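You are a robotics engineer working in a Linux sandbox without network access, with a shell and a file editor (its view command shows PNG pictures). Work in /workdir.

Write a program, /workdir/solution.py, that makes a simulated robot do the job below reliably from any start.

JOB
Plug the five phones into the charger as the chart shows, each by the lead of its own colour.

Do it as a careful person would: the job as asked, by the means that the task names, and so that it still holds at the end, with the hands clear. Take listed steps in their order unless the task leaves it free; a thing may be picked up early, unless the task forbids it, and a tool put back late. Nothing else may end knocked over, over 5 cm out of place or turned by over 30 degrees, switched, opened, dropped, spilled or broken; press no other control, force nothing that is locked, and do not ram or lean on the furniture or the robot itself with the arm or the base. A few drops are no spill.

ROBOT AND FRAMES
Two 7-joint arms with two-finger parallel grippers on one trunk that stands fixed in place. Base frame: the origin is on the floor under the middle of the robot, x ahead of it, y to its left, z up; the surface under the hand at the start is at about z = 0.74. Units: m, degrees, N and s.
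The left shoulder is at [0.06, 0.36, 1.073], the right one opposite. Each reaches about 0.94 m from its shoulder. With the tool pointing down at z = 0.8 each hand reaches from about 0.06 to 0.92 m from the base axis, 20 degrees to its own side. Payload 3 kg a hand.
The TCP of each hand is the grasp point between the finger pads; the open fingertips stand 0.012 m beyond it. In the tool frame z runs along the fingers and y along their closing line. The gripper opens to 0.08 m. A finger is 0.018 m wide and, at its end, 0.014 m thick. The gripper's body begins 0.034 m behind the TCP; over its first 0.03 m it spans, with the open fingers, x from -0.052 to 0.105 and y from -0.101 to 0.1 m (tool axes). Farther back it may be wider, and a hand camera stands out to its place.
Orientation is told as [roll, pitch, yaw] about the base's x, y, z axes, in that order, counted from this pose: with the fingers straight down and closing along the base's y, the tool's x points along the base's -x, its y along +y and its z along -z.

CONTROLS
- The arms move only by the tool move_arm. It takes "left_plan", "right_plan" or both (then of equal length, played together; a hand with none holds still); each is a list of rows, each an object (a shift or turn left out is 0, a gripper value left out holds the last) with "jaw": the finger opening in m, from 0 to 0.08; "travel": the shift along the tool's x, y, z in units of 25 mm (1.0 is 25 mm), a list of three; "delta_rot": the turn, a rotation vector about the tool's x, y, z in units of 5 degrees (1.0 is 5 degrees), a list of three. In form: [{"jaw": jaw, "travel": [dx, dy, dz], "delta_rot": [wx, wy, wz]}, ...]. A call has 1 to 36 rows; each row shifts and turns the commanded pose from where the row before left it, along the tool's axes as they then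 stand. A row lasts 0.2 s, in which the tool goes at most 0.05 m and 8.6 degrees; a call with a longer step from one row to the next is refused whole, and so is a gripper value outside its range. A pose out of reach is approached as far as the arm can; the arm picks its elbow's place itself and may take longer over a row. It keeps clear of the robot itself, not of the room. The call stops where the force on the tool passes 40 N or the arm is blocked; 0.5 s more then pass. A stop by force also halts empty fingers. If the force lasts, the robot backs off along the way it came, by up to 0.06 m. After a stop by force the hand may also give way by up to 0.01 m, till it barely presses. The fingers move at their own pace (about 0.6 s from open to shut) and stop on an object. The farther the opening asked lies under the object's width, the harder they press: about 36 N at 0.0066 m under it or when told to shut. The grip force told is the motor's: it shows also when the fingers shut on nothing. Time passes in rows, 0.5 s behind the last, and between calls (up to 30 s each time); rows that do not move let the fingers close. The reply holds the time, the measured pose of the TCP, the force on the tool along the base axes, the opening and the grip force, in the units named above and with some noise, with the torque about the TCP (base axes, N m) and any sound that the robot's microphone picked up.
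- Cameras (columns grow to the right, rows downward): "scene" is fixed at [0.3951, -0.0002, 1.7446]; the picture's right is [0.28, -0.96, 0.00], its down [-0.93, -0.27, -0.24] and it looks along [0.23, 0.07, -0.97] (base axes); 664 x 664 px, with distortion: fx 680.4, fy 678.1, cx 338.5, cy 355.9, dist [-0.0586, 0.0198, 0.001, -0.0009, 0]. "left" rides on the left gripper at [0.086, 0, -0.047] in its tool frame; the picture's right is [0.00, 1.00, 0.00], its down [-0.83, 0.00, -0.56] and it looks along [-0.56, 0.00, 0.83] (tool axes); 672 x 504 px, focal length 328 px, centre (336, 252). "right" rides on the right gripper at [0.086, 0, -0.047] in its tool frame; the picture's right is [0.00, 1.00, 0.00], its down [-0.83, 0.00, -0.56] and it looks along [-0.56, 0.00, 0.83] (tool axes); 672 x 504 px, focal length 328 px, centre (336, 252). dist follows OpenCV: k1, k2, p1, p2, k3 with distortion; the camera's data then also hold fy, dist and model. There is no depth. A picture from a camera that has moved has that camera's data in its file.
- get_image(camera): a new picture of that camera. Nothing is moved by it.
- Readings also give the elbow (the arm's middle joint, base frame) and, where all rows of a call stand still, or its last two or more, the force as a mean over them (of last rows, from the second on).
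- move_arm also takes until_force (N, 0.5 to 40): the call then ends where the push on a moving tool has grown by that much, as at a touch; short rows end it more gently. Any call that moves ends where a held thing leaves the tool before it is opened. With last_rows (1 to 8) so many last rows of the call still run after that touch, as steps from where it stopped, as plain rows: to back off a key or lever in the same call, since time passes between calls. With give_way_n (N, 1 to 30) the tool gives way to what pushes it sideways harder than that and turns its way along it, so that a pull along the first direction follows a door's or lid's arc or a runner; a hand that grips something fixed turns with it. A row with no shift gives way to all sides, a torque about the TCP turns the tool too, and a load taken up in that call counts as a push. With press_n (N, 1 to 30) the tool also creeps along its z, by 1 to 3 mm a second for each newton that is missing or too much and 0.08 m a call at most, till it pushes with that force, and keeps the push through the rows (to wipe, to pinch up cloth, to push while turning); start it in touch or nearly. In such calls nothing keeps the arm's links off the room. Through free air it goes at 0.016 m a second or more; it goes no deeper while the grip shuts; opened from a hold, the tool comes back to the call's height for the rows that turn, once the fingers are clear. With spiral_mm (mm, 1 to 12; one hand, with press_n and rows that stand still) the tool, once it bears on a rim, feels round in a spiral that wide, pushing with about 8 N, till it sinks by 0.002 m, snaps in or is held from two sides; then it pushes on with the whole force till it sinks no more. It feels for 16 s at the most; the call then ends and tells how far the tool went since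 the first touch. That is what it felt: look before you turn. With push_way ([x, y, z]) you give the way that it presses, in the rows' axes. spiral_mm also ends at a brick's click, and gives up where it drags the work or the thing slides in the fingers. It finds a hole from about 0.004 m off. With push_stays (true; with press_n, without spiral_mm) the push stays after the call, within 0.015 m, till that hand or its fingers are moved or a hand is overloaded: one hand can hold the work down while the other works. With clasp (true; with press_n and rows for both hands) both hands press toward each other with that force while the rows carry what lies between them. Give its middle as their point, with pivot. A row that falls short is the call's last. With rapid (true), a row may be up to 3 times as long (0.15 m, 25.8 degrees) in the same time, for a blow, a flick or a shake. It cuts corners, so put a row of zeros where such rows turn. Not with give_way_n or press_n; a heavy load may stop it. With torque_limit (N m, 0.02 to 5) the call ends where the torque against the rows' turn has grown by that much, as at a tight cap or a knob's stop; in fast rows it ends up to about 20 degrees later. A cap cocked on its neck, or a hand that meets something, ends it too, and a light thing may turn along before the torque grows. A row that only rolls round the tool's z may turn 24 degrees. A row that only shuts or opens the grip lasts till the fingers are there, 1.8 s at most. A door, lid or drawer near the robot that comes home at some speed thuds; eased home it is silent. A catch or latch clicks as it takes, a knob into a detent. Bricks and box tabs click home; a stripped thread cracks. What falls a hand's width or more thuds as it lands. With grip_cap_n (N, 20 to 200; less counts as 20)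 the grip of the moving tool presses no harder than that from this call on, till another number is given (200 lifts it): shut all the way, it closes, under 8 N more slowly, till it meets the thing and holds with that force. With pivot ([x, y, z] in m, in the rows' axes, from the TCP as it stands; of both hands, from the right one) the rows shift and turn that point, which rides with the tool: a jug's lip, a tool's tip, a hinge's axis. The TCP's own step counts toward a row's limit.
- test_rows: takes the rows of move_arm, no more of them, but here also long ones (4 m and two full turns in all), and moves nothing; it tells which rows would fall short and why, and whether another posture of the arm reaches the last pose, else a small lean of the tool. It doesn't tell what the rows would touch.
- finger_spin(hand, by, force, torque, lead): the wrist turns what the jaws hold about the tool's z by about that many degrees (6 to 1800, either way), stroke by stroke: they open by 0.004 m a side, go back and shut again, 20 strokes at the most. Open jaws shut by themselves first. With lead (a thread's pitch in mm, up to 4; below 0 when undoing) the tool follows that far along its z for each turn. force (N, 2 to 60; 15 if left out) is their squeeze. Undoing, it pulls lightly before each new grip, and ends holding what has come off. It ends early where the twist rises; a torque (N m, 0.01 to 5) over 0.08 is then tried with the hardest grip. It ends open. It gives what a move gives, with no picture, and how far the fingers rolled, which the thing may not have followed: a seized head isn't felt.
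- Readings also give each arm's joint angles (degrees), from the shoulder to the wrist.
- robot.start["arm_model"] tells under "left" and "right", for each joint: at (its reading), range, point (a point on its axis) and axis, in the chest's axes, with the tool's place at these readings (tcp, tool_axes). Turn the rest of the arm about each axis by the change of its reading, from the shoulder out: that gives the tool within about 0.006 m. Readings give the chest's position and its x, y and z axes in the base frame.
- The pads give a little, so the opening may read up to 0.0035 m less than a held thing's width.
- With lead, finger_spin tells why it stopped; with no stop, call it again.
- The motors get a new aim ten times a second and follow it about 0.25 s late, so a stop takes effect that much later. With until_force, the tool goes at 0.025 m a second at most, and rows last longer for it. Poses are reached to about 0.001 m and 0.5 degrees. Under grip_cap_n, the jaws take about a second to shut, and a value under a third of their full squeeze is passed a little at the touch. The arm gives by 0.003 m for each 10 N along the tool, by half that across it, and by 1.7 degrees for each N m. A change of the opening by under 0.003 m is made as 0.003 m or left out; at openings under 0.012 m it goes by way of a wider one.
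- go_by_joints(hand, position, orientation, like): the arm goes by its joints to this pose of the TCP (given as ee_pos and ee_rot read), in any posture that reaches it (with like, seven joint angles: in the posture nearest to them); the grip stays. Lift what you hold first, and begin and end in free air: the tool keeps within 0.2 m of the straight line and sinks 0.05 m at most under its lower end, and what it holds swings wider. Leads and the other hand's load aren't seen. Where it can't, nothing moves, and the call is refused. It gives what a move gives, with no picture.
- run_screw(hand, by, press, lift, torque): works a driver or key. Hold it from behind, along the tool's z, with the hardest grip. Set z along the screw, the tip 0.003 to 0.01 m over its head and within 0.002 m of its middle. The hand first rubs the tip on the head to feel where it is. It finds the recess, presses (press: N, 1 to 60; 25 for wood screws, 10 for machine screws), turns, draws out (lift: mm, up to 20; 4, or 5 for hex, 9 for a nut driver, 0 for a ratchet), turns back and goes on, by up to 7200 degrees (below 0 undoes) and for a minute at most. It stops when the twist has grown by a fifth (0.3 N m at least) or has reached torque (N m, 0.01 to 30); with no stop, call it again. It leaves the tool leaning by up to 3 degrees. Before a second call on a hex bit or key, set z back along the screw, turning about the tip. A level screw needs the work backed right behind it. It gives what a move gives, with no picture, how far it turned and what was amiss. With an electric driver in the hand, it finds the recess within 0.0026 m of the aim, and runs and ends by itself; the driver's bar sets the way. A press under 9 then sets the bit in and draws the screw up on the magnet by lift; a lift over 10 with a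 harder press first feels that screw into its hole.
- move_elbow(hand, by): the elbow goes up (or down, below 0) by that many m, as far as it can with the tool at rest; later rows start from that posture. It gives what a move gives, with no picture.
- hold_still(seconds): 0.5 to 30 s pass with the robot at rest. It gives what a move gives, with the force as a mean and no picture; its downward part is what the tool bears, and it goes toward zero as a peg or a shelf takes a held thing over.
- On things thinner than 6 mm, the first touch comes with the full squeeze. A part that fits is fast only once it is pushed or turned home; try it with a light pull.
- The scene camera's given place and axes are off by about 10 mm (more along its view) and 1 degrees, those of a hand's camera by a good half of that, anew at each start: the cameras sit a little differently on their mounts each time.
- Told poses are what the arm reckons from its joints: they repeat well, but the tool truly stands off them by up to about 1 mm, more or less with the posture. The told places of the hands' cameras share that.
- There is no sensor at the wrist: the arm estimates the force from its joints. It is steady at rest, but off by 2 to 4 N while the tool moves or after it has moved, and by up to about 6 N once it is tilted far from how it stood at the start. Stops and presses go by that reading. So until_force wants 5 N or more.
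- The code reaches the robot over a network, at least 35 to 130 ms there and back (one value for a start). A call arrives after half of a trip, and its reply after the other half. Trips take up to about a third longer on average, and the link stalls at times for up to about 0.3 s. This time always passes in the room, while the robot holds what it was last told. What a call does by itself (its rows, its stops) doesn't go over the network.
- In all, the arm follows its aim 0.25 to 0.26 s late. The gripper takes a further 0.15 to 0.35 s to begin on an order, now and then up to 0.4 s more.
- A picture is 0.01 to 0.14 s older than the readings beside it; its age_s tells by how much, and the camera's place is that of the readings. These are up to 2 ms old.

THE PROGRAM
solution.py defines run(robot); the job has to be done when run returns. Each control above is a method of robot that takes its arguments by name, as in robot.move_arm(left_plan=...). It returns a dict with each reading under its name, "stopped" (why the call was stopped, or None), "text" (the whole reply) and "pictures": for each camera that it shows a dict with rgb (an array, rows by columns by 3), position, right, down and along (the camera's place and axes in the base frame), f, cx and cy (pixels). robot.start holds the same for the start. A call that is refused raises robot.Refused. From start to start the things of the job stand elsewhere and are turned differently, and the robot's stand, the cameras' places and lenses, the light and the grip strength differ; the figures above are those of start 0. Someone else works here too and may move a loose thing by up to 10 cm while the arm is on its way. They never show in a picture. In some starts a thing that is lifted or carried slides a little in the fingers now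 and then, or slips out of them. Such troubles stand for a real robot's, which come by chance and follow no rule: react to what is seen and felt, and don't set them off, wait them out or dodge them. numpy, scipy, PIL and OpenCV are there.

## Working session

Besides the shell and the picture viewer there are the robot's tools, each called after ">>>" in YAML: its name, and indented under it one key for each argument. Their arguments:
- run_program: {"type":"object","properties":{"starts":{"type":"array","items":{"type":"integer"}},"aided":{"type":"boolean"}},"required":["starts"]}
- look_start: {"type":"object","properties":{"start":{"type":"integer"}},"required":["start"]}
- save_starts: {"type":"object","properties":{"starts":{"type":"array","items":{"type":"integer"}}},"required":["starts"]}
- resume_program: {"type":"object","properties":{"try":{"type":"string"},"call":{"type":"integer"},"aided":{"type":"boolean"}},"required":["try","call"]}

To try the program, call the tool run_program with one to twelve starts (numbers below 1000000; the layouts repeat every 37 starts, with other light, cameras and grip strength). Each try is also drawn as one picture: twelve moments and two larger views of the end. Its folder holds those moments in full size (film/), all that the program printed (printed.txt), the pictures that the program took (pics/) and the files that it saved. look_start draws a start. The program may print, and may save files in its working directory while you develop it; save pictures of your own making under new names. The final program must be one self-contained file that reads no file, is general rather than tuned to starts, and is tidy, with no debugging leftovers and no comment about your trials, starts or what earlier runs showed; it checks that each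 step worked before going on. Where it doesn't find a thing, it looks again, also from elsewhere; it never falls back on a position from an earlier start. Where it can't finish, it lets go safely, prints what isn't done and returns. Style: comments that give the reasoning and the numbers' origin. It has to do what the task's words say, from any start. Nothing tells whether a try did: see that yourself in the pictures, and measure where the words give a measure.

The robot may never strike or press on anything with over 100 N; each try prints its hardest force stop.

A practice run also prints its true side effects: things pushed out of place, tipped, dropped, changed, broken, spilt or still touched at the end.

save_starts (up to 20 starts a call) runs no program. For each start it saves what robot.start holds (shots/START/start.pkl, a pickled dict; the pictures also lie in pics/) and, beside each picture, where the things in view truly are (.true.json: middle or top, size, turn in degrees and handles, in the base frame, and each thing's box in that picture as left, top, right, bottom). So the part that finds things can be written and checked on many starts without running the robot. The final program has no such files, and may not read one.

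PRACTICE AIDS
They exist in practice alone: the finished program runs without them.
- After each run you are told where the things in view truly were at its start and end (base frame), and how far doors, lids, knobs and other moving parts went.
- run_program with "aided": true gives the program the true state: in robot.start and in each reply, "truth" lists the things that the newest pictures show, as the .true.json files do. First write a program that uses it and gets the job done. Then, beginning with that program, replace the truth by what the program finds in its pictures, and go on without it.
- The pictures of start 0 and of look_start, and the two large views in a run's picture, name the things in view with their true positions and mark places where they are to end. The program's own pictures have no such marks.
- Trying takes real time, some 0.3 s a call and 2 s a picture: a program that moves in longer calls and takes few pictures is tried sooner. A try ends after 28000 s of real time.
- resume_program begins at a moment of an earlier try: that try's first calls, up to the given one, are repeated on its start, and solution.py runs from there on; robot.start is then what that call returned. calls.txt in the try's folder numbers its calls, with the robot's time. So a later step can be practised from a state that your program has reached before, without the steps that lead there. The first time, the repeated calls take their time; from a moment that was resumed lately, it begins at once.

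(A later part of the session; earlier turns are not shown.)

View /workdir/v/a.png

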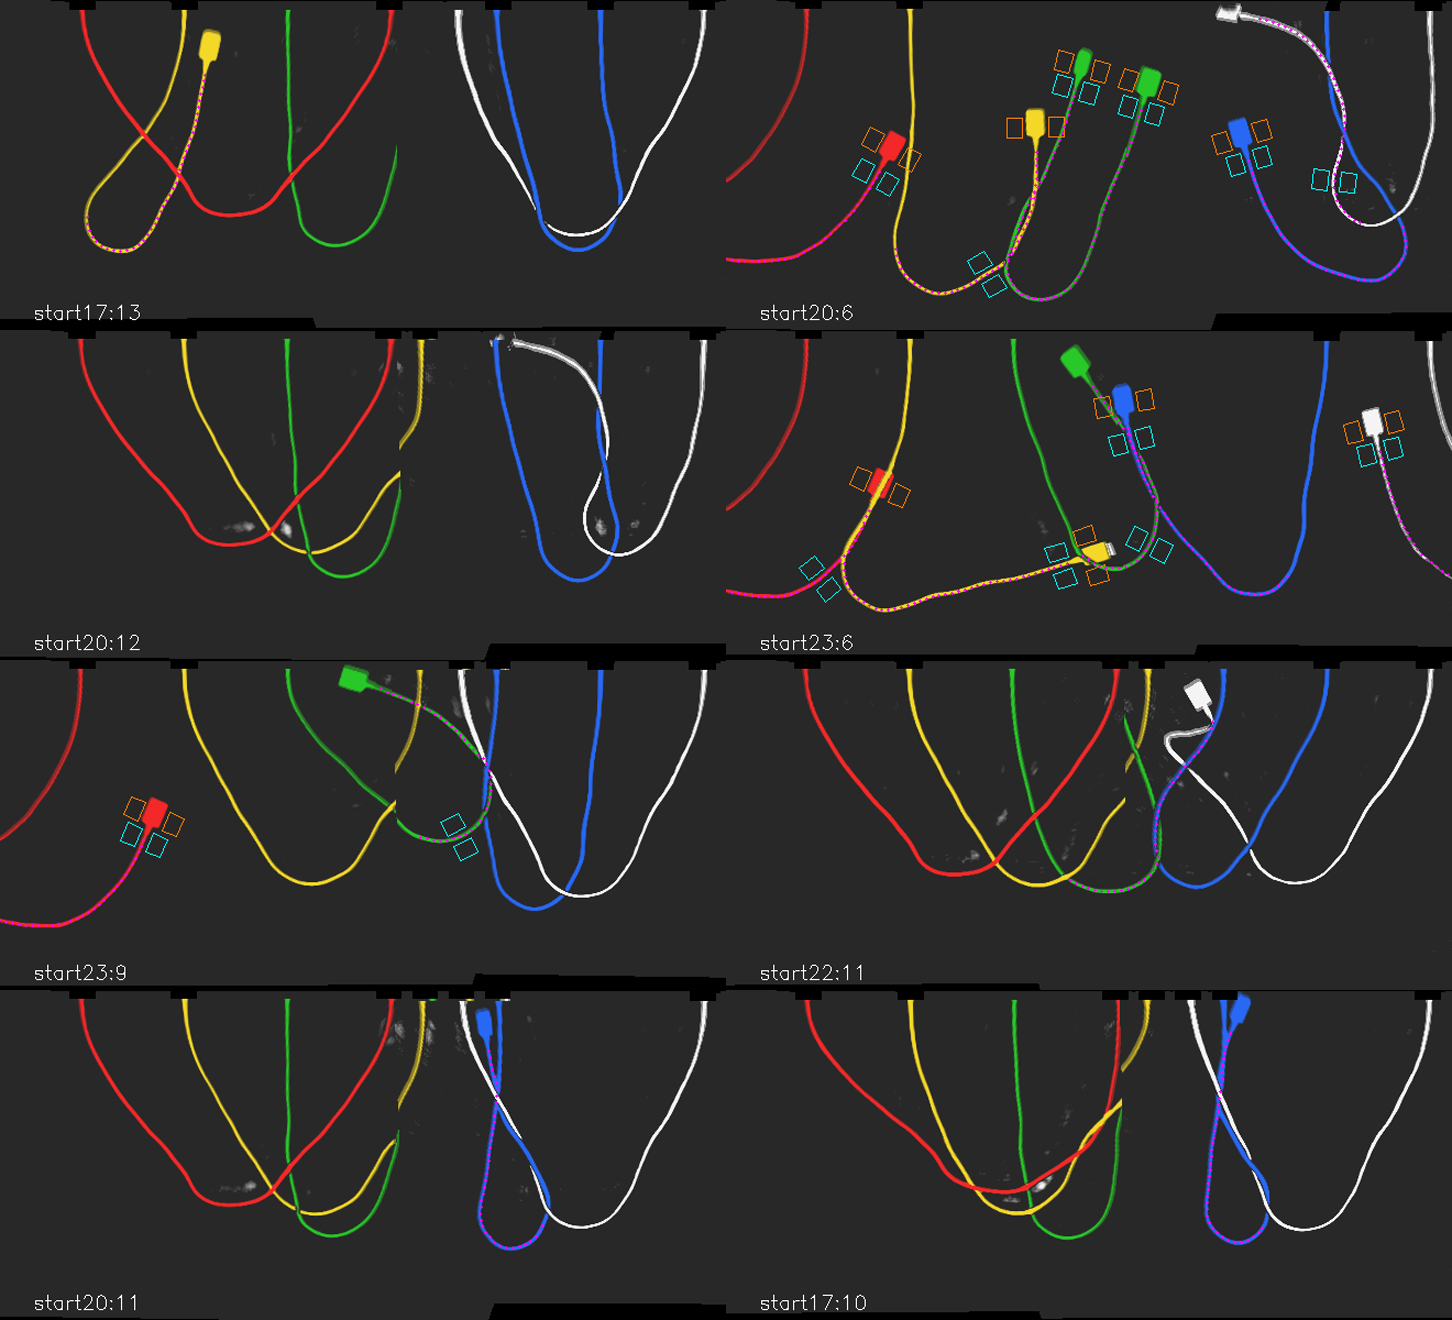

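```bash
cd /workdir; wc -l dev/src/*.py; ls runs | tail -15; cat dev/src/a_head.py dev/src/f_table.py
```

```text
   27 dev/src/a_head.py
  103 dev/src/b_cam.py
   62 dev/src/c_pads.py
  120 dev/src/d_rack.py
   92 dev/src/e_chart.py
  183 dev/src/f_table.py
  109 dev/src/g_arm.py
   68 dev/src/h_setup.py
  286 dev/src/i_plan.py
  311 dev/src/j_job.py
 1361 total
021_start18
022_start17
022_start20
022_start21
022_start27
023_start17
023_start18
023_start20
023_start22
023_start23
023_start28
023_start29
023_start30
023_start31
023_start32
"""Plug five phones into a charger as its chart shows, each by the lead of its own colour.

1. Each hand calibrates its camera on its own finger pads and on the rack's ports.
2. The chart is read by comparing its digits with those on the charger.
3. Plug by plug: survey the table, choose the plug that lies most freely, look at it
   from near, pinch it by its sides, carry it to its port and push till it snaps.
4. All ten ports are looked at again; a plug that has come out is put back.

Units are metres, degrees and newtons. Sizes of things were measured by triangulation
with the hand cameras; those of the robot are from its description.
"""
import functools
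import itertools
from collections import namedtuple

import cv2
import numpy as np
from scipy import ndimage
from scipy.optimize import least_squares, linear_sum_assignment
from scipy.spatial.transform import Rotation

MM = 0.001
UP = np.array([0.0, 0.0, 1.0])
COLOURS = ("red", "yellow", "green", "blue", "white")
SIDE = {"left": 1, "right": -1}
TABLE_Z = 0.74


# ---------------------------------------------------------------- the leads on the table

# A plug's body (length, width, height) and the length of its metal tongue.
Shape = namedtuple("Shape", "length width height tongue")
SHAPES = {"large": Shape(24 * MM, 17 * MM, 9 * MM, 9 * MM),
          "small": Shape(21 * MM, 13 * MM, 8 * MM, 7 * MM)}
CORD = 4 * MM
ROOM = 7 * MM   # how much wider than a thing the fingers are opened to take it
# frame: on the table under the middle of the body, x along the tongue.
Plug = namedtuple("Plug", "colour kind frame score")


def patch(xs, ys, step=1.5):
    """Points that fill a rectangle on the table, given by its limits in mm."""
    lines = [np.linspace(a, b, max(2, round((b - a) / step) + 1)) for a, b in (xs, ys)]
    return grid(*lines, [0.0]).reshape(-1, 3) * MM


def both_sides(points):
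    return np.vstack([points, points * [1, -1, 1]])


class TableMap:
    """The table before the rack as seen from above, put together from some views.

    bodies and cords tell for each cell and colour how surely a plug's body, or any part
    of that lead, lies there; seen tells where the views show the table at all."""

    def __init__(self, views, seated, low, high, cell):
        self.low, self.cell = np.array(low, float), cell
        self.ground = grid(np.arange(low[0], high[0], cell), np.arange(low[1], high[1], cell),
                           [0.0])[:, :, 0]
        shape = self.ground.shape[:2]
        bodies, cords = (np.zeros(shape + (5,), np.float32) for _ in range(2))
        steepest = np.zeros(shape)
        for view in views:
            steep = unit(view.position - self.ground)[..., 2] * self.shown(view, seated)
            better = steep > steepest
            if better.any():
                bodies[better], cords[better] = (layer[better] for layer in self.layers(view, steep > 0))
                steepest[better] = steep[better]
        self.seen = (steepest > 0).astype(np.float32)
        self.bodies, self.cords = ({colour: layers[..., i].copy() for i, colour in enumerate(COLOURS)}
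                                   for layers in (bodies, cords))
        self.others = {colour: np.delete(cords, i, axis=2).max(axis=2) for i, colour in enumerate(COLOURS)}

    def shown(self, view, seated):
        """The cells that neither the fingers, the rack nor a seated plug hide."""
        points = self.ground + 4 * MM * UP
        x, y, _ = np.moveaxis(self.ground, -1, 0)
        hidden = behind_fingers(view, points) | ((x > -MM) & (y > RACK_RIGHT) & (y < RACK_LEFT))
        for z in PORT_Z + np.array([-4, 4]) * MM:
            x, y, _ = np.moveaxis(view.on_level(view.project(points), z), -1, 0)
            for socket in seated:
                hidden |= (x > -0.028) & (abs(y - SOCKETS[socket, 1]) < 0.011)
        return view.sees(points) & ~hidden

    def layers(self, view, shown):
        rgb = balanced(view, self.ground[shown][::7])
        tint = tints(rgb)
        foot, cord, top = (view.project(self.ground + z * MM * UP) for z in (2.0, 3.5, 7.5))
        # A body fills its footprint from foot to top; asking for both takes away the
        # sides that a slanting view shows.
        bodies = np.minimum(lookup(tint, foot), lookup(tint, top))
        return (np.dstack([bodies, self.whiteness(lookup(rgb, top), shown)]),
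                np.dstack([lookup(tint, cord), self.whiteness(lookup(rgb, cord), shown)]))

    def whiteness(self, rgb, shown):
        """The top of a white lead is a quarter brighter than the bare table round it."""
        pale = rgb.min(axis=2)
        grey = shown & (pale > 0.82 * rgb.max(axis=2))
        bare = grey & (pale > 0.3)
        sigma = 9 * MM / self.cell
        for tolerance in (0.25, 0.1, 0.06):
            weight = bare.astype(np.float32)
            ratio = pale * (blur(weight, sigma) + 0.02) / (blur(weight * pale, sigma) + 0.02)
            bare = grey & (abs(ratio - 1) < tolerance)
        return np.clip((ratio - 1.05) / 0.09, 0, 1) * grey

    def at(self, layer, points):
        return lookup(layer, (points[..., 1::-1] - self.low[::-1]) / self.cell)

    def best_fit(self, colour, kind, layers, places, yaws):
        """The plug that fits best among these places and headings; one in full view scores 0.9."""
        body, cord, may_be_body, may_be_cord = layers
        length, width = (size / 2 / MM for size in SHAPES[kind][:2])
        along, across = (1 - length, length - 1), (1.5 - width, width - 1.5)
        parts = [(0.3, may_be_body, patch(along, across, 4)),
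                 (0.35, may_be_body, both_sides(patch(along, (width - 2, width - 0.6), 2.5))),
                 (-0.35, body, both_sides(patch(along, (width + 0.6, width + 2), 2.5))),
                 (0.15, may_be_body, patch((length - 2, length - 0.6), across, 2)),
                 (-0.2, body, patch((length + 0.6, length + 2), across, 2)),
                 # The cord leaves at the back, between two shoulders, and not in front.
                 (-0.15, body, both_sides(patch((-length - 3, -length - 1), (4, width), 2))),
                 (0.2, may_be_cord, patch((-length - 22, -length - 4), (-0.5, 0.5), 3)),
                 (-0.2, cord, patch((length + 10, length + 20), (-0.5, 0.5), 3))]
        turns = Rotation.from_euler("z", yaws, degrees=True).as_matrix().transpose(0, 2, 1)
        scores = sum(weight * self.at(layer, places[:, None, None] + points @ turns).mean(axis=2)
                     for weight, layer, points in parts)
        # The best fits lie on a small plateau; its middle is the plug's place.
        i, j = np.unravel_index(scores.argmax(), scores.shape)
        rows, cols = np.nonzero(scores > scores[i, j] - 0.01)
        near = abs(wrap(yaws[cols] - yaws[j])) < 15
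        yaw = yaws[j] + wrap(yaws[cols[near]] - yaws[j]).mean()
        return Plug(colour, kind, Frame(places[rows[near]].mean(axis=0), wrap(yaw)), scores[i, j])

    def plugs(self, colour, kinds):
        """What looks like a plug of this colour and one of these kinds, the likeliest first."""
        body, cord = self.bodies[colour], self.cords[colour]
        # Under another lead, or out of view, there may be a plug or not.
        unknown = 0.55 * np.maximum(self.others[colour], 1 - self.seen)
        layers = body, cord, np.maximum(body, unknown), np.maximum(cord, unknown)
        # A cord is too thin to fill more than 0.4 of this blur.
        bulk = blur(body, 4 * MM / self.cell)
        found = []
        for _ in range(6):
            peak = np.unravel_index(bulk.argmax(), bulk.shape)
            if bulk[peak] < 0.45:
                break
            centre = self.ground[peak]
            bulk[np.linalg.norm(self.ground - centre, axis=2) < 12 * MM] = 0
            fits = []
            for kind in kinds:
                fit = self.best_fit(colour, kind, layers, centre + patch((-7.5, 7.5), (-7.5, 7.5)),
                                    np.arange(-180.0, 180, 10))
                places = fit.frame.world(patch((-2, 2), (-1.5, 1.5), 0.5))
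                fits.append(self.best_fit(colour, kind, layers, places,
                                          fit.frame.yaw + np.arange(-9.0, 9.1, 1.5)))
            found.append(max(fits, key=lambda plug: plug.score))
        kept = []
        for plug in sorted(found, key=lambda plug: -plug.score):
            if all(np.linalg.norm(plug.frame.origin - other.frame.origin) > 12 * MM for other in kept):
                kept.append(plug)
        return kept

    def follow_cord(self, plug):
        """Frames on the plug's cord, 6 mm apart and pointing to the plug, as far as it is seen."""
        layer = np.maximum(self.cords[plug.colour], 0.5 * self.others[plug.colour])
        # The first 10 mm behind the body are a stiff sleeve.
        frame = Frame(plug.frame.world([-SHAPES[plug.kind].length / 2 - 8 * MM, 0, 0]), plug.frame.yaw)
        ahead = patch((-14, -4), (-0.5, 0.5))
        for _ in range(40):
            ways = [Frame(frame.origin, frame.yaw + turn) for turn in np.arange(-24, 24.1, 3)]
            found = np.array([self.at(layer, way.world(ahead)).mean() for way in ways])
            if found.max() < 0.3:
                return
            yaw = np.mean([way.yaw for way, f in zip(ways, found) if f > found.max() - 0.05])
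            frame = Frame(Frame(frame.origin, yaw).world([-6 * MM, 0, 0]), yaw)
            yield frame

    def in_the_way(self, plug):
        """Where anything lies but this plug and the first stretch of its cord."""
        mine = np.zeros(self.seen.shape, np.uint8)
        line = [plug.frame.world([8 * MM, 0, 0])] + [frame.origin for frame in self.follow_cord(plug)]
        line = np.int32((np.array(line)[:, 1::-1] - self.low[::-1]) / self.cell)
        # A slanting view smears a plug to 28 mm across, and its cord to 12.
        cv2.polylines(mine, [line], False, 1, round(12 * MM / self.cell))
        ends = plug.frame.world([[-0.01, 0, 0], [0.01, 0, 0]])[:, 1::-1]
        cv2.polylines(mine, [np.int32((ends - self.low[::-1]) / self.cell)], False, 1, round(28 * MM / self.cell))
        return np.maximum(self.others[plug.colour], self.cords[plug.colour] * (1 - mine))

    def area(self, layer, frame, along, across):
        """The area (mm2) that the layer covers of a rectangle in this frame, given by
        its limits along and its half width, in mm."""
        covered = self.at(layer, frame.world(patch(along, (-across, across)))) > 0.5
        return covered.mean() * (along[1] - along[0]) * 2 * across


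def is_plugged(views, socket, colour, kind):
    """Whether the views show a plug of this colour in the socket; None if none shows the place."""
    shape = SHAPES[kind]
    # From where the cameras look, the back of a plug is seen against wood or the dark charger.
    back = patch((3 - shape.length / MM, 9 - shape.length / MM), (-3.5, 3.5))
    back += SOCKETS[socket] + shape.height / 2 * UP
    views = [view for view in views if view.sees(back).all() and not behind_fingers(view, back).any()]
    if not views:
        return None
    view = min(views, key=lambda v: abs(v.position[1] - SOCKETS[socket, 1]))
    rgb = lookup(balanced(view, table_before(view.position[1])), view.project(back))
    if colour == "white":
        return bool(np.mean(rgb.min(axis=1) > np.maximum(0.55, 0.8 * rgb.max(axis=1))) > 0.6)
    return bool(tints(rgb[None])[..., COLOURS.index(colour)].mean() > 0.6)
```

```bash
cd /workdir; cat dev/src/i_plan.py
```

```text
# ---------------------------------------------------------------- planning a grasp

# Leaning the fingers ahead draws the hand back from the rack and adds reach; beyond
# 25 degrees the camera would come within 15 mm of the table.
PITCHES = (-10, 0, -18, -25)
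BEHIND = 3 * MM        # the fingers behind the body's middle: they stay 4 mm from the rack
SKIM = 1.2 * MM        # the fingertips' height over the table when they take a plug,
HIGH = 4.4 * MM        # when they have to stay above a cord that lies beside it,
LOW = 0.4 * MM         # when they take a cord,
CARRY = 52 * MM        # when they carry a plug: over seated plugs and their cords,
DRAG = 12 * MM         # and when they draw one by its cord: just over the other plugs
NOISE = 8              # mm2 of a map that need not be a thing
# The lowest edges of the hand in tool axes: body, block before it, camera, fingers.
HAND = MM * np.vstack([grid(*edges).reshape(-1, 3) for edges in (
    ([-22, 0, 22], np.linspace(-101, 101, 41), [-35]),
    ([-53, -42, -31], [-18, 0, 18], [-41]),
    ([88], [-17, 0, 17], [-44]), ([106], [-17, 0, 17], [-62]),
    ([-10, 10], np.linspace(-27, 27, 10), [12]), ([-12, 12], [-37, 37], [-20]))])

# frame: on the table under the fingertips, with the tool's yaw. heading: of what is pinched,
# toward the tongue; width: its width; opening: of the fingers before. cost: 1 is about a move.
Grasp = namedtuple("Grasp", "arm frame pitch height heading width opening cost")


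def tool_pose(frame, pitch, height):
    """The pose that has the fingers' ends over this frame, their lowest edge at this height."""
    axes = tool_axes(0, pitch, frame.yaw)
    # A finger is 18 mm wide and, shut, ends 12.3 mm beyond the TCP.
    ends = frame.origin + (height + 9 * MM * abs(np.sin(np.radians(pitch)))) * UP
    return ends - 12.3 * MM * axes[:, 2], axes


def clears_rack(tcp, axes, seated):
    """Whether the hand keeps 2 mm from the rack and the seated plugs."""
    x, y, z = (tcp + HAND @ axes.T).T
    heights = [PHONE_TOP * ((x > -2 * MM) & (y > RACK_RIGHT - 3 * MM) & (y < RACK_LEFT + 3 * MM)),
               CHARGER_TOP * ((x > -3 * MM) & (abs(y) < CHARGER_HALF + 5 * MM))]
    # A seated plug is levered out if its cord is pressed down within 60 mm of the socket.
    heights += [(PORT_Z + 4.5 * MM) * ((x > -0.06) & (abs(y - SOCKETS[socket, 1]) < 0.011))
                for socket in seated]
    height = np.max(heights, axis=0)
    return not np.any((height > 0) & (z < height + 2 * MM))


def way_to_reach(arms, frame, seated, socket=None, pitches=PITCHES):
    """The best arm and pitch that get at this frame, and at the socket too if one is
    given; None if there is none."""
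    # From farther round, the shortest turn back would lead through the wrist's stop.
    if abs(frame.yaw) > 165:
        return None
    ways = []
    for rank, pitch in enumerate(pitches):
        poses = [tool_pose(frame, pitch, SKIM)]
        if not clears_rack(*poses[0], seated):
            continue
        if socket is not None:
            poses.append(tool_pose(Frame([-0.01, SOCKETS[socket, 1], 0]), pitch, PORT_Z))
        for arm in arms:
            spare = min(arm.spare_reach(*pose) for pose in poses)
            if spare > 8 * MM and arm.can_turn(frame.origin, frame.yaw):
                ways.append((0.012 * rank - min(spare, 0.04) - 0.01 * spare, arm, pitch))
    return min(ways, key=lambda way: way[0])[1:] if ways else None


def outline(plug):
    """Points that fill the plug, from its sleeve to the tip of its tongue."""
    length, width, _, tongue = np.array(SHAPES[plug.kind]) / MM
    return plug.frame.world(np.vstack([
        patch((-length / 2, length / 2), (-width / 2, width / 2), 3),
        patch((length / 2, length / 2 + tongue), (2 - width / 2, width / 2 - 2), 3),
        patch((-length / 2 - 8, -length / 2), (-2, 2), 3)]))


def neighbours(socket, seated):
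    """The seated plugs that a finger has to pass on the way to this socket."""
    return [other for other in seated if max(socket, other) < 5 and abs(other - socket) == 1]


class Grasps:
    """The ways to take one plug, as a map shows them.

    mate is the socket of the lead's other end, others are the other loose plugs, and tried
    the places where a grasp was tried before."""

    def __init__(self, arms, table, plug, mate, others, seated, tried):
        self.arms, self.table, self.plug, self.mate = arms, table, plug, mate
        self.seated, self.tried = seated, tried
        self.layer = table.in_the_way(plug)
        self.bodies = np.vstack([np.zeros((0, 3))] + [outline(other) for other in others])

    def clutter(self, frame, width):
        """What lies on a thing of this width, beside it, and under the fingers (mm2), with
        fingers of 18 by 14 mm and a margin of 1.5 mm; None if they would land on a plug."""
        inner = (width + ROOM) / 2 / MM + 1.5
        x, y, _ = frame.local(self.bodies).T / MM
        if np.any((abs(x) < 10.5) & (abs(y) < inner + 14)):
            return None
        areas = [self.table.area(self.layer, frame, (-11, 11), across)
                 for across in (width / 2 / MM - 1, inner, inner + 14)]
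        return np.diff(areas, prepend=0)

    def repeats(self, frame):
        return sum(np.linalg.norm(frame.origin - place) < 4 * MM for place in self.tried)

    def on_body(self, socket=None):
        """The best grasp on the body, or None. With a socket, one from which the same
        arm can push the plug home."""
        width, heading = SHAPES[self.plug.kind].width, self.plug.frame.yaw
        # The fingers are 1 mm too thick for the gap to a neighbour in the charger; far back
        # and high up on the plug they rub least. There they have to be nearly upright.
        narrow = socket is not None and neighbours(socket, self.seated)
        holds = [(BEHIND, PITCHES, 0.3 if narrow else 0.0), (9 * MM, PITCHES[:2], 0.1)]
        # The closing fingers turn a plug by 10 degrees; that can keep the hand off the rack.
        turns = [(0, 0.0), (-10 * np.sign(heading), 0.15)]
        if socket is None:
            holds.append((-5 * MM, PITCHES, 0.2))
            turns.append((-180 * np.sign(heading), 0.3))
        elif len(narrow) == 2:
            holds.pop(0)
        grasps = []
        for (behind, pitches, worse), (turn, skew) in itertools.product(holds, turns):
            frame = Frame(self.plug.frame.world([-behind, 0, 0]), heading + turn)
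            clutter = self.clutter(frame, width)
            way = clutter is not None and way_to_reach(self.arms, frame, self.seated, socket, pitches)
            # A cord on the plug would be caught between plug and palm, and be carried along.
            if not way or socket is not None and clutter[0] > NOISE:
                continue
            over, beside, under = clutter
            cost = worse + skew + 1.5 * (over > NOISE) + beside / 200 + under / 600 + self.repeats(frame)
            height = HIGH if narrow or beside + under > NOISE else SKIM
            grasps.append(Grasp(way[0], frame, way[1], height, frame.yaw - 180 * round(turn / 180),
                                width, width + ROOM, cost))
        return min(grasps, key=lambda grasp: grasp.cost, default=None)

    def on_cord(self):
        """The best grasp on the cord, near the plug and well away from other cords, or None."""
        grasps = []
        for rank, along in enumerate(self.table.follow_cord(self.plug)):
            if self.mate in self.seated:
                x, y, _ = along.origin - SOCKETS[self.mate]
                # Beside the lead's seated end, its two stretches cannot be told apart.
                if x > -0.13 and abs(y) < 0.015 and abs(along.yaw) < 35:
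                    break
                if x > -0.11 and abs(y) < 0.025:
                    continue
            yaw = wrap(2 * along.yaw) / 2
            # Taken askew, the cord bends between the fingers, and the hand keeps off the rack.
            for skew in (skew for skew in (0, 18, 36) if skew <= abs(yaw) + 5):
                frame = Frame(along.origin, yaw - skew * np.sign(yaw))
                span = CORD + 18 * MM * np.tan(np.radians(skew))
                clutter = self.clutter(frame, span + 2 * MM)
                if clutter is None or clutter[0] + clutter[1] > NOISE / 2:
                    continue
                way = way_to_reach(self.arms, frame, self.seated, pitches=sorted(PITCHES, key=abs))
                if way and self.table.at(self.table.seen, frame.origin) > 0.5:
                    cost = 0.5 + 0.05 * rank + skew / 120 + clutter[2] / 30 + self.repeats(frame)
                    grasps.append(Grasp(way[0], frame, way[1], LOW, along.yaw, CORD, span + ROOM, cost))
        return min(grasps, key=lambda grasp: grasp.cost, default=None)

    def to_move(self):
        """The best grasp that is good enough to bring the plug to a better place, or None."""
        return min(filter(None, (self.on_body(), self.on_cord())), key=lambda grasp: grasp.cost, default=None)


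# ---------------------------------------------------------------- planning the order

def cover(places, start, end):
    """How likely (0 to 1) a plug at each of these places is to have a cord in its way that
    leaves the rack at y = start, and whose other end is at y = end."""
    # A lead hangs in a parabola about 0.19 m deep; this is its first half.
    share = np.linspace(0, 1, 30)
    course = np.column_stack([-0.02 - 0.17 * share, start + (end - start) / 2 * (1 - np.sqrt(1 - share))])
    distance = np.linalg.norm(np.asarray(places)[..., None, :2] - course, axis=-1).min(axis=-1)
    # The open fingers take up 26 mm to each side, and a cord lies some 15 mm off that line.
    return np.exp(-(distance / 0.04) ** 2)


def swept(y, start, end):
    """How likely a plug at y is to be dragged along by a cord that goes from start to end."""
    return 0.8 * ((y - start) * (y - end) < 0)


class Order:
    """What each order of plugging costs: the loose plugs that cords would sweep or cover.

    places are those of the loose plugs, by their sockets; mates pairs the sockets of each lead."""

    def __init__(self, places, mates):
        self.places, self.mates = places, mates
        self.threats = functools.cache(self.threats)
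        self.best = functools.cache(self.best)

    def hazard(self, places, socket, last):
        """How likely plugs at these places are to suffer when this socket is plugged;
        last tells that the lead's other end is in by then."""
        mate, goal = self.mates[socket], SOCKETS[socket, 1]
        start, end = (self.places.get(own, SOCKETS[own])[1] for own in (socket, mate))
        end = SOCKETS[mate, 1] if last else end
        return np.max([swept(places[..., 1], start, goal), cover(places, goal, end),
                       last * cover(places, end, goal)], axis=0)

    def threats(self, socket, last):
        return {own: float(self.hazard(place, socket, last)) for own, place in self.places.items()
                if own not in (socket, self.mates[socket])}

    def threatened(self, socket, seated):
        """The hazard for each plug that is still loose when this socket is plugged."""
        threats = self.threats(socket, self.mates[socket] in seated)
        return {own: hazard for own, hazard in threats.items() if own not in seated}

    def cost(self, socket, seated):
        """The cost of the best order that goes on with this socket."""
        # Carrying one end of a lead pushes its loose end toward the rack. It is hardest to
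        # get back from under the charger's close cords, so the phones come first.
        early = (socket < 5) * sum(phone not in seated for phone in range(5, 10))
        wedged = len(neighbours(socket, seated)) == 2
        return (sum(self.threatened(socket, seated).values()) + 0.5 * early + 0.4 * wedged
                + self.best(seated | {socket})[0])

    def best(self, seated):
        """The cost of the best order from here on, and its first socket."""
        return min(((self.cost(socket, seated), socket) for socket in self.mates if socket not in seated),
                   default=(0.0, None))

    def exposure(self, own, socket, seated, places):
        """What it costs if the plug for the socket own waits at each of these places, in
        the best order that goes on with the given socket."""
        mate, goal = SOCKETS[[self.mates[own], own], 1]
        worst = cover(places, mate, mate)
        while socket != own:
            if socket != self.mates[own]:
                worst = np.maximum(worst, self.hazard(places, socket, self.mates[socket] in seated))
            seated = seated | {socket}
            socket = self.best(seated)[1]
        # From there its own cord will sweep the plugs that are left, and may cross itself.
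        harm = sum(swept(self.places[other][1], places[:, 1], goal) for other in self.threatened(own, seated))
        return worst + harm + 0.3 * swept(mate, places[:, 1], goal)


def free_spot(arms, table, plug, grasp, socket, mate, seated, exposure):
    """Where the fingers are to put down what they hold, so that the plug lies free, has
    little exposure (a function of places) and can be taken to its socket by one arm.
    None if the fingers can reach no place."""
    layer = table.in_the_way(plug)
    # Nearer to the rack the hand has no room; farther off, the table ends.
    places = grid(np.arange(-0.23, -0.055, 0.01), np.arange(-0.28, 0.42, 0.01), [0.0]).reshape(-1, 3)
    shifts = plug.frame.local(places)
    distances = np.linalg.norm(shifts, axis=1)
    if grasp.width == CORD:
        # A cord can only pull; and a short pull cannot draw another lead tight.
        usable = (distances > 0.03) & (distances < 0.075) & (shifts[:, 0] < -0.6 * distances)
    else:
        usable = (distances > 0.02) & (distances < 0.25)
    # The cord is 0.4 m long; up to 0.3 m from its other end it stays slack.
    slack = 0.3
    if mate in seated:
        usable &= np.linalg.norm(places - SOCKETS[mate], axis=1) < slack
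        # Where the cord is held, less of it is left; a bent stretch is a fifth longer than it spans.
        slack = min(slack, 0.35 - 1.2 * np.linalg.norm(grasp.frame.origin - plug.frame.origin))
    risks = exposure(places)
    root = ([plug.frame] + list(table.follow_cord(plug))[:18])[-1].world([-0.02, 0, 0])
    spots = []
    for place, shift, distance, risk in zip(places[usable], shifts[usable], distances[usable], risks[usable]):
        # The cord is springy: the plug swings with the line from a point farther down it.
        swing = wrap(bearing(place - root) - bearing(plug.frame.origin - root))
        spot = Frame(place, wrap(plug.frame.yaw + np.clip(swing, -45, 45)))
        clutter = sum(table.area(layer, spot, (-15 - margin, 20 + margin), 15 + margin) for margin in (0, 8, 18))
        cost = clutter / 300 + 4 * distance + 1.5 * risk + max(abs(spot.yaw) - 30, 0) / 100
        if grasp.width == CORD:
            goal = Frame(Frame(grasp.frame.origin, grasp.heading).world(shift), grasp.frame.yaw)
        else:
            spot = Frame(place, np.clip(spot.yaw, -25, 25))
            turn = np.clip(spot.yaw - grasp.heading, -110, 110)
            goal = Frame(spot.world(plug.frame.local(grasp.frame.origin)), grasp.frame.yaw + turn)
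        if mate not in seated or np.linalg.norm(goal.origin - SOCKETS[mate]) < slack:
            spots.append((cost, spot, goal))
    reachable = []
    for _, spot, goal in sorted(spots, key=lambda entry: entry[0]):
        if goal.origin[0] > -0.30 and way_to_reach([grasp.arm], goal, seated, pitches=[grasp.pitch]):
            # It may spring 12 mm ahead and turn by 15 degrees when it is let go.
            if all(way_to_reach(arms, Frame(spot.origin + [0.012, 0, 0], spot.yaw + turn), seated, socket)
                   for turn in (-15, 15)):
                return goal
            reachable.append(goal)
    return reachable[0] if reachable else None
```

```bash
cd /workdir; cat dev/src/j_job.py dev/z_dev.py
```

```text
# ---------------------------------------------------------------- the job

MAX_TRIES = 9   # moves with one plug
# A socket takes the tongue from 1.5 mm and 5 degrees off. Sideways the fingers centre the
# plug; but its cord may have held it nose down on the table, its nose may have lain on a
# cord, or it may have slid. So these are tried in turn: degrees nose up, mm left, mm up.
SEARCH = ((0, 0, 0), (0, 0, 2), (8, 0, 1.3), (16, 0, 2.3), (0, 0, -2.5), (0, 1.5, 0), (0, -1.5, 0),
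          (-8, 0, -4.5), (23, 0, 2.3))
# A move: a plug, a grasp on it, whether it is to go in now, and the exposure of places for it.
Move = namedtuple("Move", "plug grasp due exposure")


def at_socket(socket, tip, pitch):
    """The pose in which the held plug's tip, given in the tool's axes, is at the socket's mouth."""
    axes = tool_axes(0, pitch, 0)
    return SOCKETS[socket] - axes @ tip, axes


def holds(grasp):
    """Whether the opening fits what is meant to be held. The pads give by 1 to 3 mm;
    a wider gap has another cord in it."""
    return grasp.width - 3.3 * MM < grasp.arm.gap < grasp.width - 0.2 * MM


class Job:
    """The work on the ten plugs, one move at a time, each after a new look at the table."""

    def __init__(self, arms, sockets):
        self.arms, self.sockets = arms, sockets
        self.mates = {socket: sockets[colour, "small" if kind == "large" else "large"]
                      for (colour, kind), socket in sockets.items()}
        self.seated = set()
        self.tries = dict.fromkeys(self.mates, 0)
        self.tried = []
        self.table = None
        self.plugs = {}

    # ------------------------------------------------------------ looking

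    def loose_kinds(self, colour):
        return [kind for kind in SHAPES if self.sockets[colour, kind] not in self.seated]

    def survey(self, variant=0):
        """Look at the whole table with both hands; note which plugs are in and where the rest lie."""
        # Places of the TCP and its pitch: first from over the leads, then from elsewhere.
        x, left, right, z, pitch = ((-0.14, 0.20, -0.13, 0.22, 14), (-0.20, 0.30, -0.22, 0.24, 14),
                                    (-0.12, 0.13, -0.17, 0.17, 5))[variant % 3]
        # The hand that is at work gets out of the way first.
        views = [arm.look_from([x, left if arm.side > 0 else right, z], tool_axes(pitch=pitch), OPEN)
                 for arm in sorted(self.arms, key=lambda arm: arm.parked)]
        for (colour, kind), socket in self.sockets.items():
            if socket in self.seated and is_plugged(views, socket, colour, kind) is False:
                log("not plugged", colour, kind)
                self.seated.remove(socket)
        self.table = TableMap(views, self.seated, (-0.33, -0.42), (0.0, 0.50), MM)
        self.plugs = {}
        for colour in COLOURS:
            wanted = self.loose_kinds(colour)
            for plug in self.table.plugs(colour, wanted) if wanted else []:
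                if plug.score > 0.5 and wanted:
                    # From this far the size may be mistaken; the near look settles it.
                    kind = plug.kind if plug.kind in wanted else wanted[0]
                    wanted.remove(kind)
                    self.plugs[colour, kind] = plug._replace(kind=kind)
        snap(self, views)

    def look_closely(self, arm, plug, around):
        """The plug and the table round it from 0.18 m above, or None if it is not there."""
        for other in self.arms:
            if other is not arm:
                other.park()
        yaw = np.clip(around.yaw, -45, 45)
        centre = (plug.frame.origin + around.origin) / 2
        half = 0.10 + np.abs(plug.frame.origin - centre)[:2]
        for ahead, height, pitch in ((0.04, 0.115, 15), (0.0, 0.14, 5)):
            # Where the arm cannot get over the plug, the camera has to look farther ahead.
            while pitch > -10 and arm.spare_reach(Frame(centre, yaw).world([ahead, 0, height]),
                                                  tool_axes(0, pitch, yaw)) < 0.01:
                pitch, ahead = pitch - 5, ahead - 0.008
            view = arm.look_from(Frame(centre, yaw).world([ahead, 0, height]), tool_axes(0, pitch, yaw), OPEN)
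            table = TableMap([view], self.seated, centre[:2] - half, centre[:2] + half, MM / 2)
            for near in table.plugs(plug.colour, self.loose_kinds(plug.colour)):
                log("  near", near.kind, near.frame.origin[:2], near.frame.yaw, near.score, "pitch", pitch)
                if (np.linalg.norm(near.frame.origin - plug.frame.origin) < 0.02
                        and near.score > min(0.75, plug.score - 0.05)):
                    return near, table
        return None

    # ------------------------------------------------------------ choosing

    def grasps(self, plug, table, arms):
        others = [other for other in self.plugs.values()
                  if np.linalg.norm(other.frame.origin - plug.frame.origin) > 8 * MM]
        mate = self.mates[self.sockets[plug.colour, plug.kind]]
        return Grasps(arms, table, plug, mate, others, self.seated, self.tried)

    def choose(self):
        """The best next move, or None if there is none."""
        loose = {self.sockets[key]: plug for key, plug in self.plugs.items()}
        order = Order({socket: plug.frame.origin for socket, plug in loose.items()}, self.mates)
        seated = frozenset(self.seated)
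        grasps = {socket: self.grasps(plug, self.table, self.arms) for socket, plug in loose.items()}
        shifts = {socket: grasps[socket].to_move() for socket in loose}
        moves = []
        for socket, plug in loose.items():
            threatened = [other for other, hazard in order.threatened(socket, seated).items()
                          if hazard > 0.4 and self.tries[other] < 3]
            direct = grasps[socket].on_body(socket)
            if direct:
                offers = [(socket, direct, 1.5 * len(threatened), True)]
                offers += [(other, shifts[other], 0.1, False) for other in threatened]
            else:
                offers = [(socket, shifts[socket], 0.0, not threatened)]
                offers += [(other, shifts[other], 0.6, False) for other in loose if other != socket
                           and np.linalg.norm(loose[other].frame.origin - plug.frame.origin) < 0.04]
            for own, grasp, cost, due in offers:
                if grasp and self.tries[own] < MAX_TRIES:
                    cost += order.cost(socket, seated) + grasp.cost + 0.2 * self.tries[own]
                    exposure = functools.partial(order.exposure, own, socket, seated)
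                    moves.append((cost, Move(loose[own], grasp, due, exposure)))
        return min(moves, key=lambda entry: entry[0])[1] if moves else None

    # ------------------------------------------------------------ handling

    def take(self, grasp):
        """Pinch the thing; True if the opening then tells that the fingers hold it."""
        arm = grasp.arm
        tcp, axes = tool_pose(grasp.frame, grasp.pitch, grasp.height)
        arm.move((tcp + CARRY * UP, axes), jaw=grasp.opening, rest=2)
        stopped = arm.move((tcp + 12 * MM * UP, axes), step=0.005, until_force=12)
        stopped = stopped or arm.move((tcp, axes), step=0.002, until_force=12)
        log("  down", (arm.tcp - tcp) / MM, stopped and "TOUCH")
        # On a cord the fingers stop 4 mm up, and still get hold of a plug's upper half.
        if stopped and grasp.height + arm.tcp[2] - tcp[2] > HIGH + MM:
            return False
        arm.grip(0.0)
        log("  gap", arm.gap)
        return holds(grasp)

    def let_go(self, arm, aside=0.0, room=ROOM):
        """Open the fingers by no more than is needed, and draw them straight up."""
        arm.shift([0, aside, 0], jaw=arm.gap + room, rest=5)
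        arm.shift(15 * MM * UP, step=0.003, rest=0)
        arm.move((np.r_[arm.tcp[:2], 0.1], arm.axes), step=0.02, rest=0)

    def lift(self, plug, grasp):
        """Raise what is held, drawing it back from the rack and from under any cord on its tongue."""
        arm = grasp.arm
        if grasp.width == CORD:
            return arm.shift(DRAG * UP, step=0.006, rest=0)
        nose = outline(plug)[:, 0].max()
        back = Frame([min(0.0, -0.03 - nose), 0, 0], grasp.heading).world([-0.008, 0, 0])
        tcp = arm.tcp + back
        return arm.move((tcp + 0.3 * CARRY * UP, arm.axes), (tcp + (CARRY - grasp.height) * UP, arm.axes),
                        step=0.012, rest=0)

    def carry_aside(self, plug, grasp, exposure):
        """Bring the lifted plug over a place where it is easy to take, or else back over its own."""
        arm, socket = grasp.arm, self.sockets[plug.colour, plug.kind]
        goal = free_spot(self.arms, self.table, plug, grasp, socket, self.mates[socket],
                         self.seated, exposure) or grasp.frame
        log("  put down at", goal.origin[:2], goal.yaw)
        tcp, axes = tool_pose(goal, grasp.pitch, grasp.height + MM)
        arm.move((np.r_[tcp[:2], arm.tcp[2]], axes), step=0.012)

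    def set_down(self, grasp):
        """Lower what is held, wherever the hand is, and let go of it."""
        arm = grasp.arm
        if holds(grasp):
            height = tool_pose(grasp.frame, grasp.pitch, grasp.height + MM)[0][2]
            arm.move((np.r_[arm.tcp[:2], height], arm.axes), step=0.004, until_force=8)
        self.let_go(arm)

    def approach(self, arm, touch, axes, offsets):
        """Bring the tongue to 4 mm before the socket. The hand goes in a little to one
        side, lest a finger catch on the back of a neighbour."""
        for offset in offsets:
            near = touch + np.array([-4, offset, 0]) * MM
            if arm.place(near - [0.01, 0, 0], axes, step=0.005):
                return False
            # Stopped this near, it is the tongue that has touched.
            if not arm.move((near, axes), step=0.002, until_force=8) or arm.tcp[0] > touch[0] - 6 * MM:
                return True
            log("  caught", (arm.tcp - touch) / MM)
        return False

    def push_home(self, grasp, socket, tip, away):
        """Push straight till the plug snaps in; if it stands on the rim, aim a little otherwise."""
        arm = grasp.arm
        for tilt, y, z in SEARCH:
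            # Beyond 42 degrees the camera would come down on the cords.
            touch, axes = at_socket(socket, tip, max(grasp.pitch - tilt, -42))
            aim = touch + np.array([0, y + 0.7 * away, z]) * MM
            arm.move((aim - [4 * MM, 0, 0], axes), step=0.001, rest=2)
            if not holds(grasp):
                break
            # The catch takes 13 N, and a finger that rubs on a neighbour as much again.
            arm.move((aim + [0.025, 0, 0], axes), step=0.002, rest=0, until_force=27)
            log("  pushed", tilt, y, z, (arm.tcp - touch) / MM, arm.heard("snap"))
            if arm.heard("snap") and not arm.heard("pop"):
                return True
            # A tongue is 9 mm long at most; gone farther without a snap, the plug has slid in the fingers.
            slid = arm.tcp[0] - touch[0] > 10 * MM
            arm.move((np.r_[aim[0] - 4 * MM, arm.tcp[1:]], axes), step=0.003)
            if slid:
                break
        return False

    def insert(self, plug, grasp, tip):
        """Carry the lifted plug to its socket and push it home; True if it snapped in.
        tip is the end of its tongue in the tool's axes."""
        arm, socket = grasp.arm, self.sockets[plug.colour, plug.kind]
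        touch, axes = at_socket(socket, tip, grasp.pitch)
        above = np.array([touch[0] - 0.014, touch[1], max(arm.tcp[2], touch[2] + 0.015)])
        beside = neighbours(socket, self.seated)
        away = sum(other - socket for other in beside)
        if arm.move((above, axes), step=0.02):
            return False
        offsets = [3 * away, 5 * away] if away else [0, 1, -1] if beside else [0]
        if self.approach(arm, touch, axes, offsets) and self.push_home(grasp, socket, tip, away):
            self.seated.add(socket)
            self.let_go(arm, MM * away, 3 * MM if beside else ROOM)
            return True
        arm.move((np.r_[above[0], arm.tcp[1:]], arm.axes), (above, axes), step=0.005)
        return False

    def make_room(self, arm, socket):
        """Ease the two neighbours of an empty port apart by 2 mm each, with the backs of
        the fingers, so that the fingers can pass between them with the plug."""
        tcp, axes = tool_pose(Frame([-0.027, SOCKETS[socket, 1], 0]), -10, PORT_Z - 5 * MM)
        arm.move((tcp + 0.04 * UP, axes), jaw=0.006, rest=4)
        if not arm.move((tcp, axes), step=0.003, until_force=8):
            arm.grip(0.022)
            log("  spread", arm.gap)
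            arm.grip(0.012)
        arm.move((tcp + 0.06 * UP, axes), step=0.01, rest=0)

    def handle(self, plug, grasp, due, exposure):
        """One move: put the plug in if that is due and can be done, or else lay it elsewhere."""
        arm, socket = grasp.arm, self.sockets[plug.colour, plug.kind]
        self.tries[socket] += 1
        if due and grasp.width > CORD and len(neighbours(socket, self.seated)) == 2:
            self.make_room(arm, socket)
        elif len(neighbours(socket, self.seated)) == 2:
            due = False
        seen = self.look_closely(arm, plug, grasp.frame)
        if seen is None:
            return
        near, table = seen
        if near.kind != plug.kind:
            # The near look is the better judge; but a large plug has to wait for its turn.
            socket, due = self.mates[socket], near.kind == "small"
        plug = near
        grasps = self.grasps(plug, table, [arm])
        direct = grasps.on_body(socket) if due else None
        grasp = direct or grasps.to_move()
        if grasp is None:
            return
        log("  grasp", bool(direct), grasp.frame.origin[:2], grasp.frame.yaw - plug.frame.yaw, grasp.pitch, grasp.height / MM, grasp.width, grasp.cost)
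        self.tried.append(grasp.frame.origin)
        if not self.take(grasp):
            self.let_go(arm)
            return
        # The fingers have centred the plug; along and in height it is where it lay.
        shape = SHAPES[plug.kind]
        middle = plug.frame.origin + shape.height / 2 * UP
        tongue = (shape.length / 2 + shape.tongue) * grasp.frame.axes[:, 0]
        tip = (middle + tongue - arm.tcp) @ arm.axes * [1, 0, 1]
        if not self.lift(plug, grasp):
            if direct and self.insert(plug, grasp, tip):
                return
            if holds(grasp):
                self.carry_aside(plug, grasp, exposure)
        self.set_down(grasp)

    def work(self):
        misses = 0
        while misses < 3:
            self.survey(misses)
            if len(self.seated) == len(self.sockets):
                return
            choice = self.choose()
            if choice:
                misses = 0
                log(choice[0].colour, choice[0].kind, choice[0].frame.origin[:2], choice[0].frame.yaw, choice[1].arm.hand, choice[2], choice[1].width, choice[1].cost)
                self.handle(*choice)
            else:
                misses += 1
        raise Unfinished("no plug that is due can be seen and taken")


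def run(robot):
    arms = [Arm(robot, hand) for hand in SIDE]
    job = None
    try:
        for arm in arms:
            arm.park()
        rack = locate_rack(arms)
        for arm in arms:
            calibrate_on_rack(arm, rack)
            arm.park()
        job = Job(arms, learn_sockets(arms))
        job.work()
        print("All five phones are plugged in as the chart shows.")
    except (Unfinished, robot.Refused) as trouble:
        left = [" ".join(key) for key, socket in job.sockets.items() if socket not in job.seated] if job else ["all"]
        print(f"Not done ({trouble}). Plugs that are not in: {', '.join(left)}.")
    for arm in arms:
        arm.park()
    finish(job)

import pickle
LOG=[]; SNAPS=[]
def log(*a):
    LOG.append(' '.join(str(np.round(x,3 if np.ndim(x) and np.abs(x).max()<0.6 else 4 if abs(np.max(x))<0.1 else 2)) if isinstance(x,(float,np.ndarray,np.floating)) else str(x)[:90] for x in a))
    open('log.txt','a').write(LOG[-1]+'\n')
def snap(job,views):
    M=job.table; pal=np.array([[0,0,255],[0,220,255],[0,200,0],[255,80,0],[255,255,255]])
    im=np.clip(sum((M.cords[c]+M.bodies[c])[...,None]*pal[i]*0.5 for i,c in enumerate(COLOURS))+M.seen[...,None]*40,0,255).astype(np.uint8)[::-1,::-1].copy()
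    px=lambda p:(int(im.shape[1]-(p[1]-M.low[1])/MM),int(im.shape[0]-(p[0]-M.low[0])/MM))
    for (c,k),p in job.plugs.items():
        cv2.line(im,px(p.frame.origin),px(p.frame.world([0.025,0,0])),(255,0,255),1); cv2.putText(im,k[0].upper()+str(int(p.score*100)),px(p.frame.origin+[0,-0.012,0]),0,0.4,(255,0,255),1)
    cv2.putText(im,str(len(SNAPS)),(5,25),0,0.8,(255,255,255),2)
    cv2.imwrite('map%02d.png'%len(SNAPS),im); log('== survey',len(SNAPS),sorted(job.seated),'t',int(job.arms[0].reply['clock']))
    SNAPS.append([({k:v for k,v in v.picture.items()},v.position) for v in views])
    pickle.dump(dict(last=[(v.picture) for v in views],mounts={a.hand:a.mount for a in job.arms},frames={a.hand:(a.frame.origin,a.frame.yaw) for a in job.arms},sockets=job.sockets),open('state.pkl','wb'))
def finish(job):
    if job: print('moves',sum(job.tries.values()),{k:v for k,v in job.tries.items() if v!=1})
```

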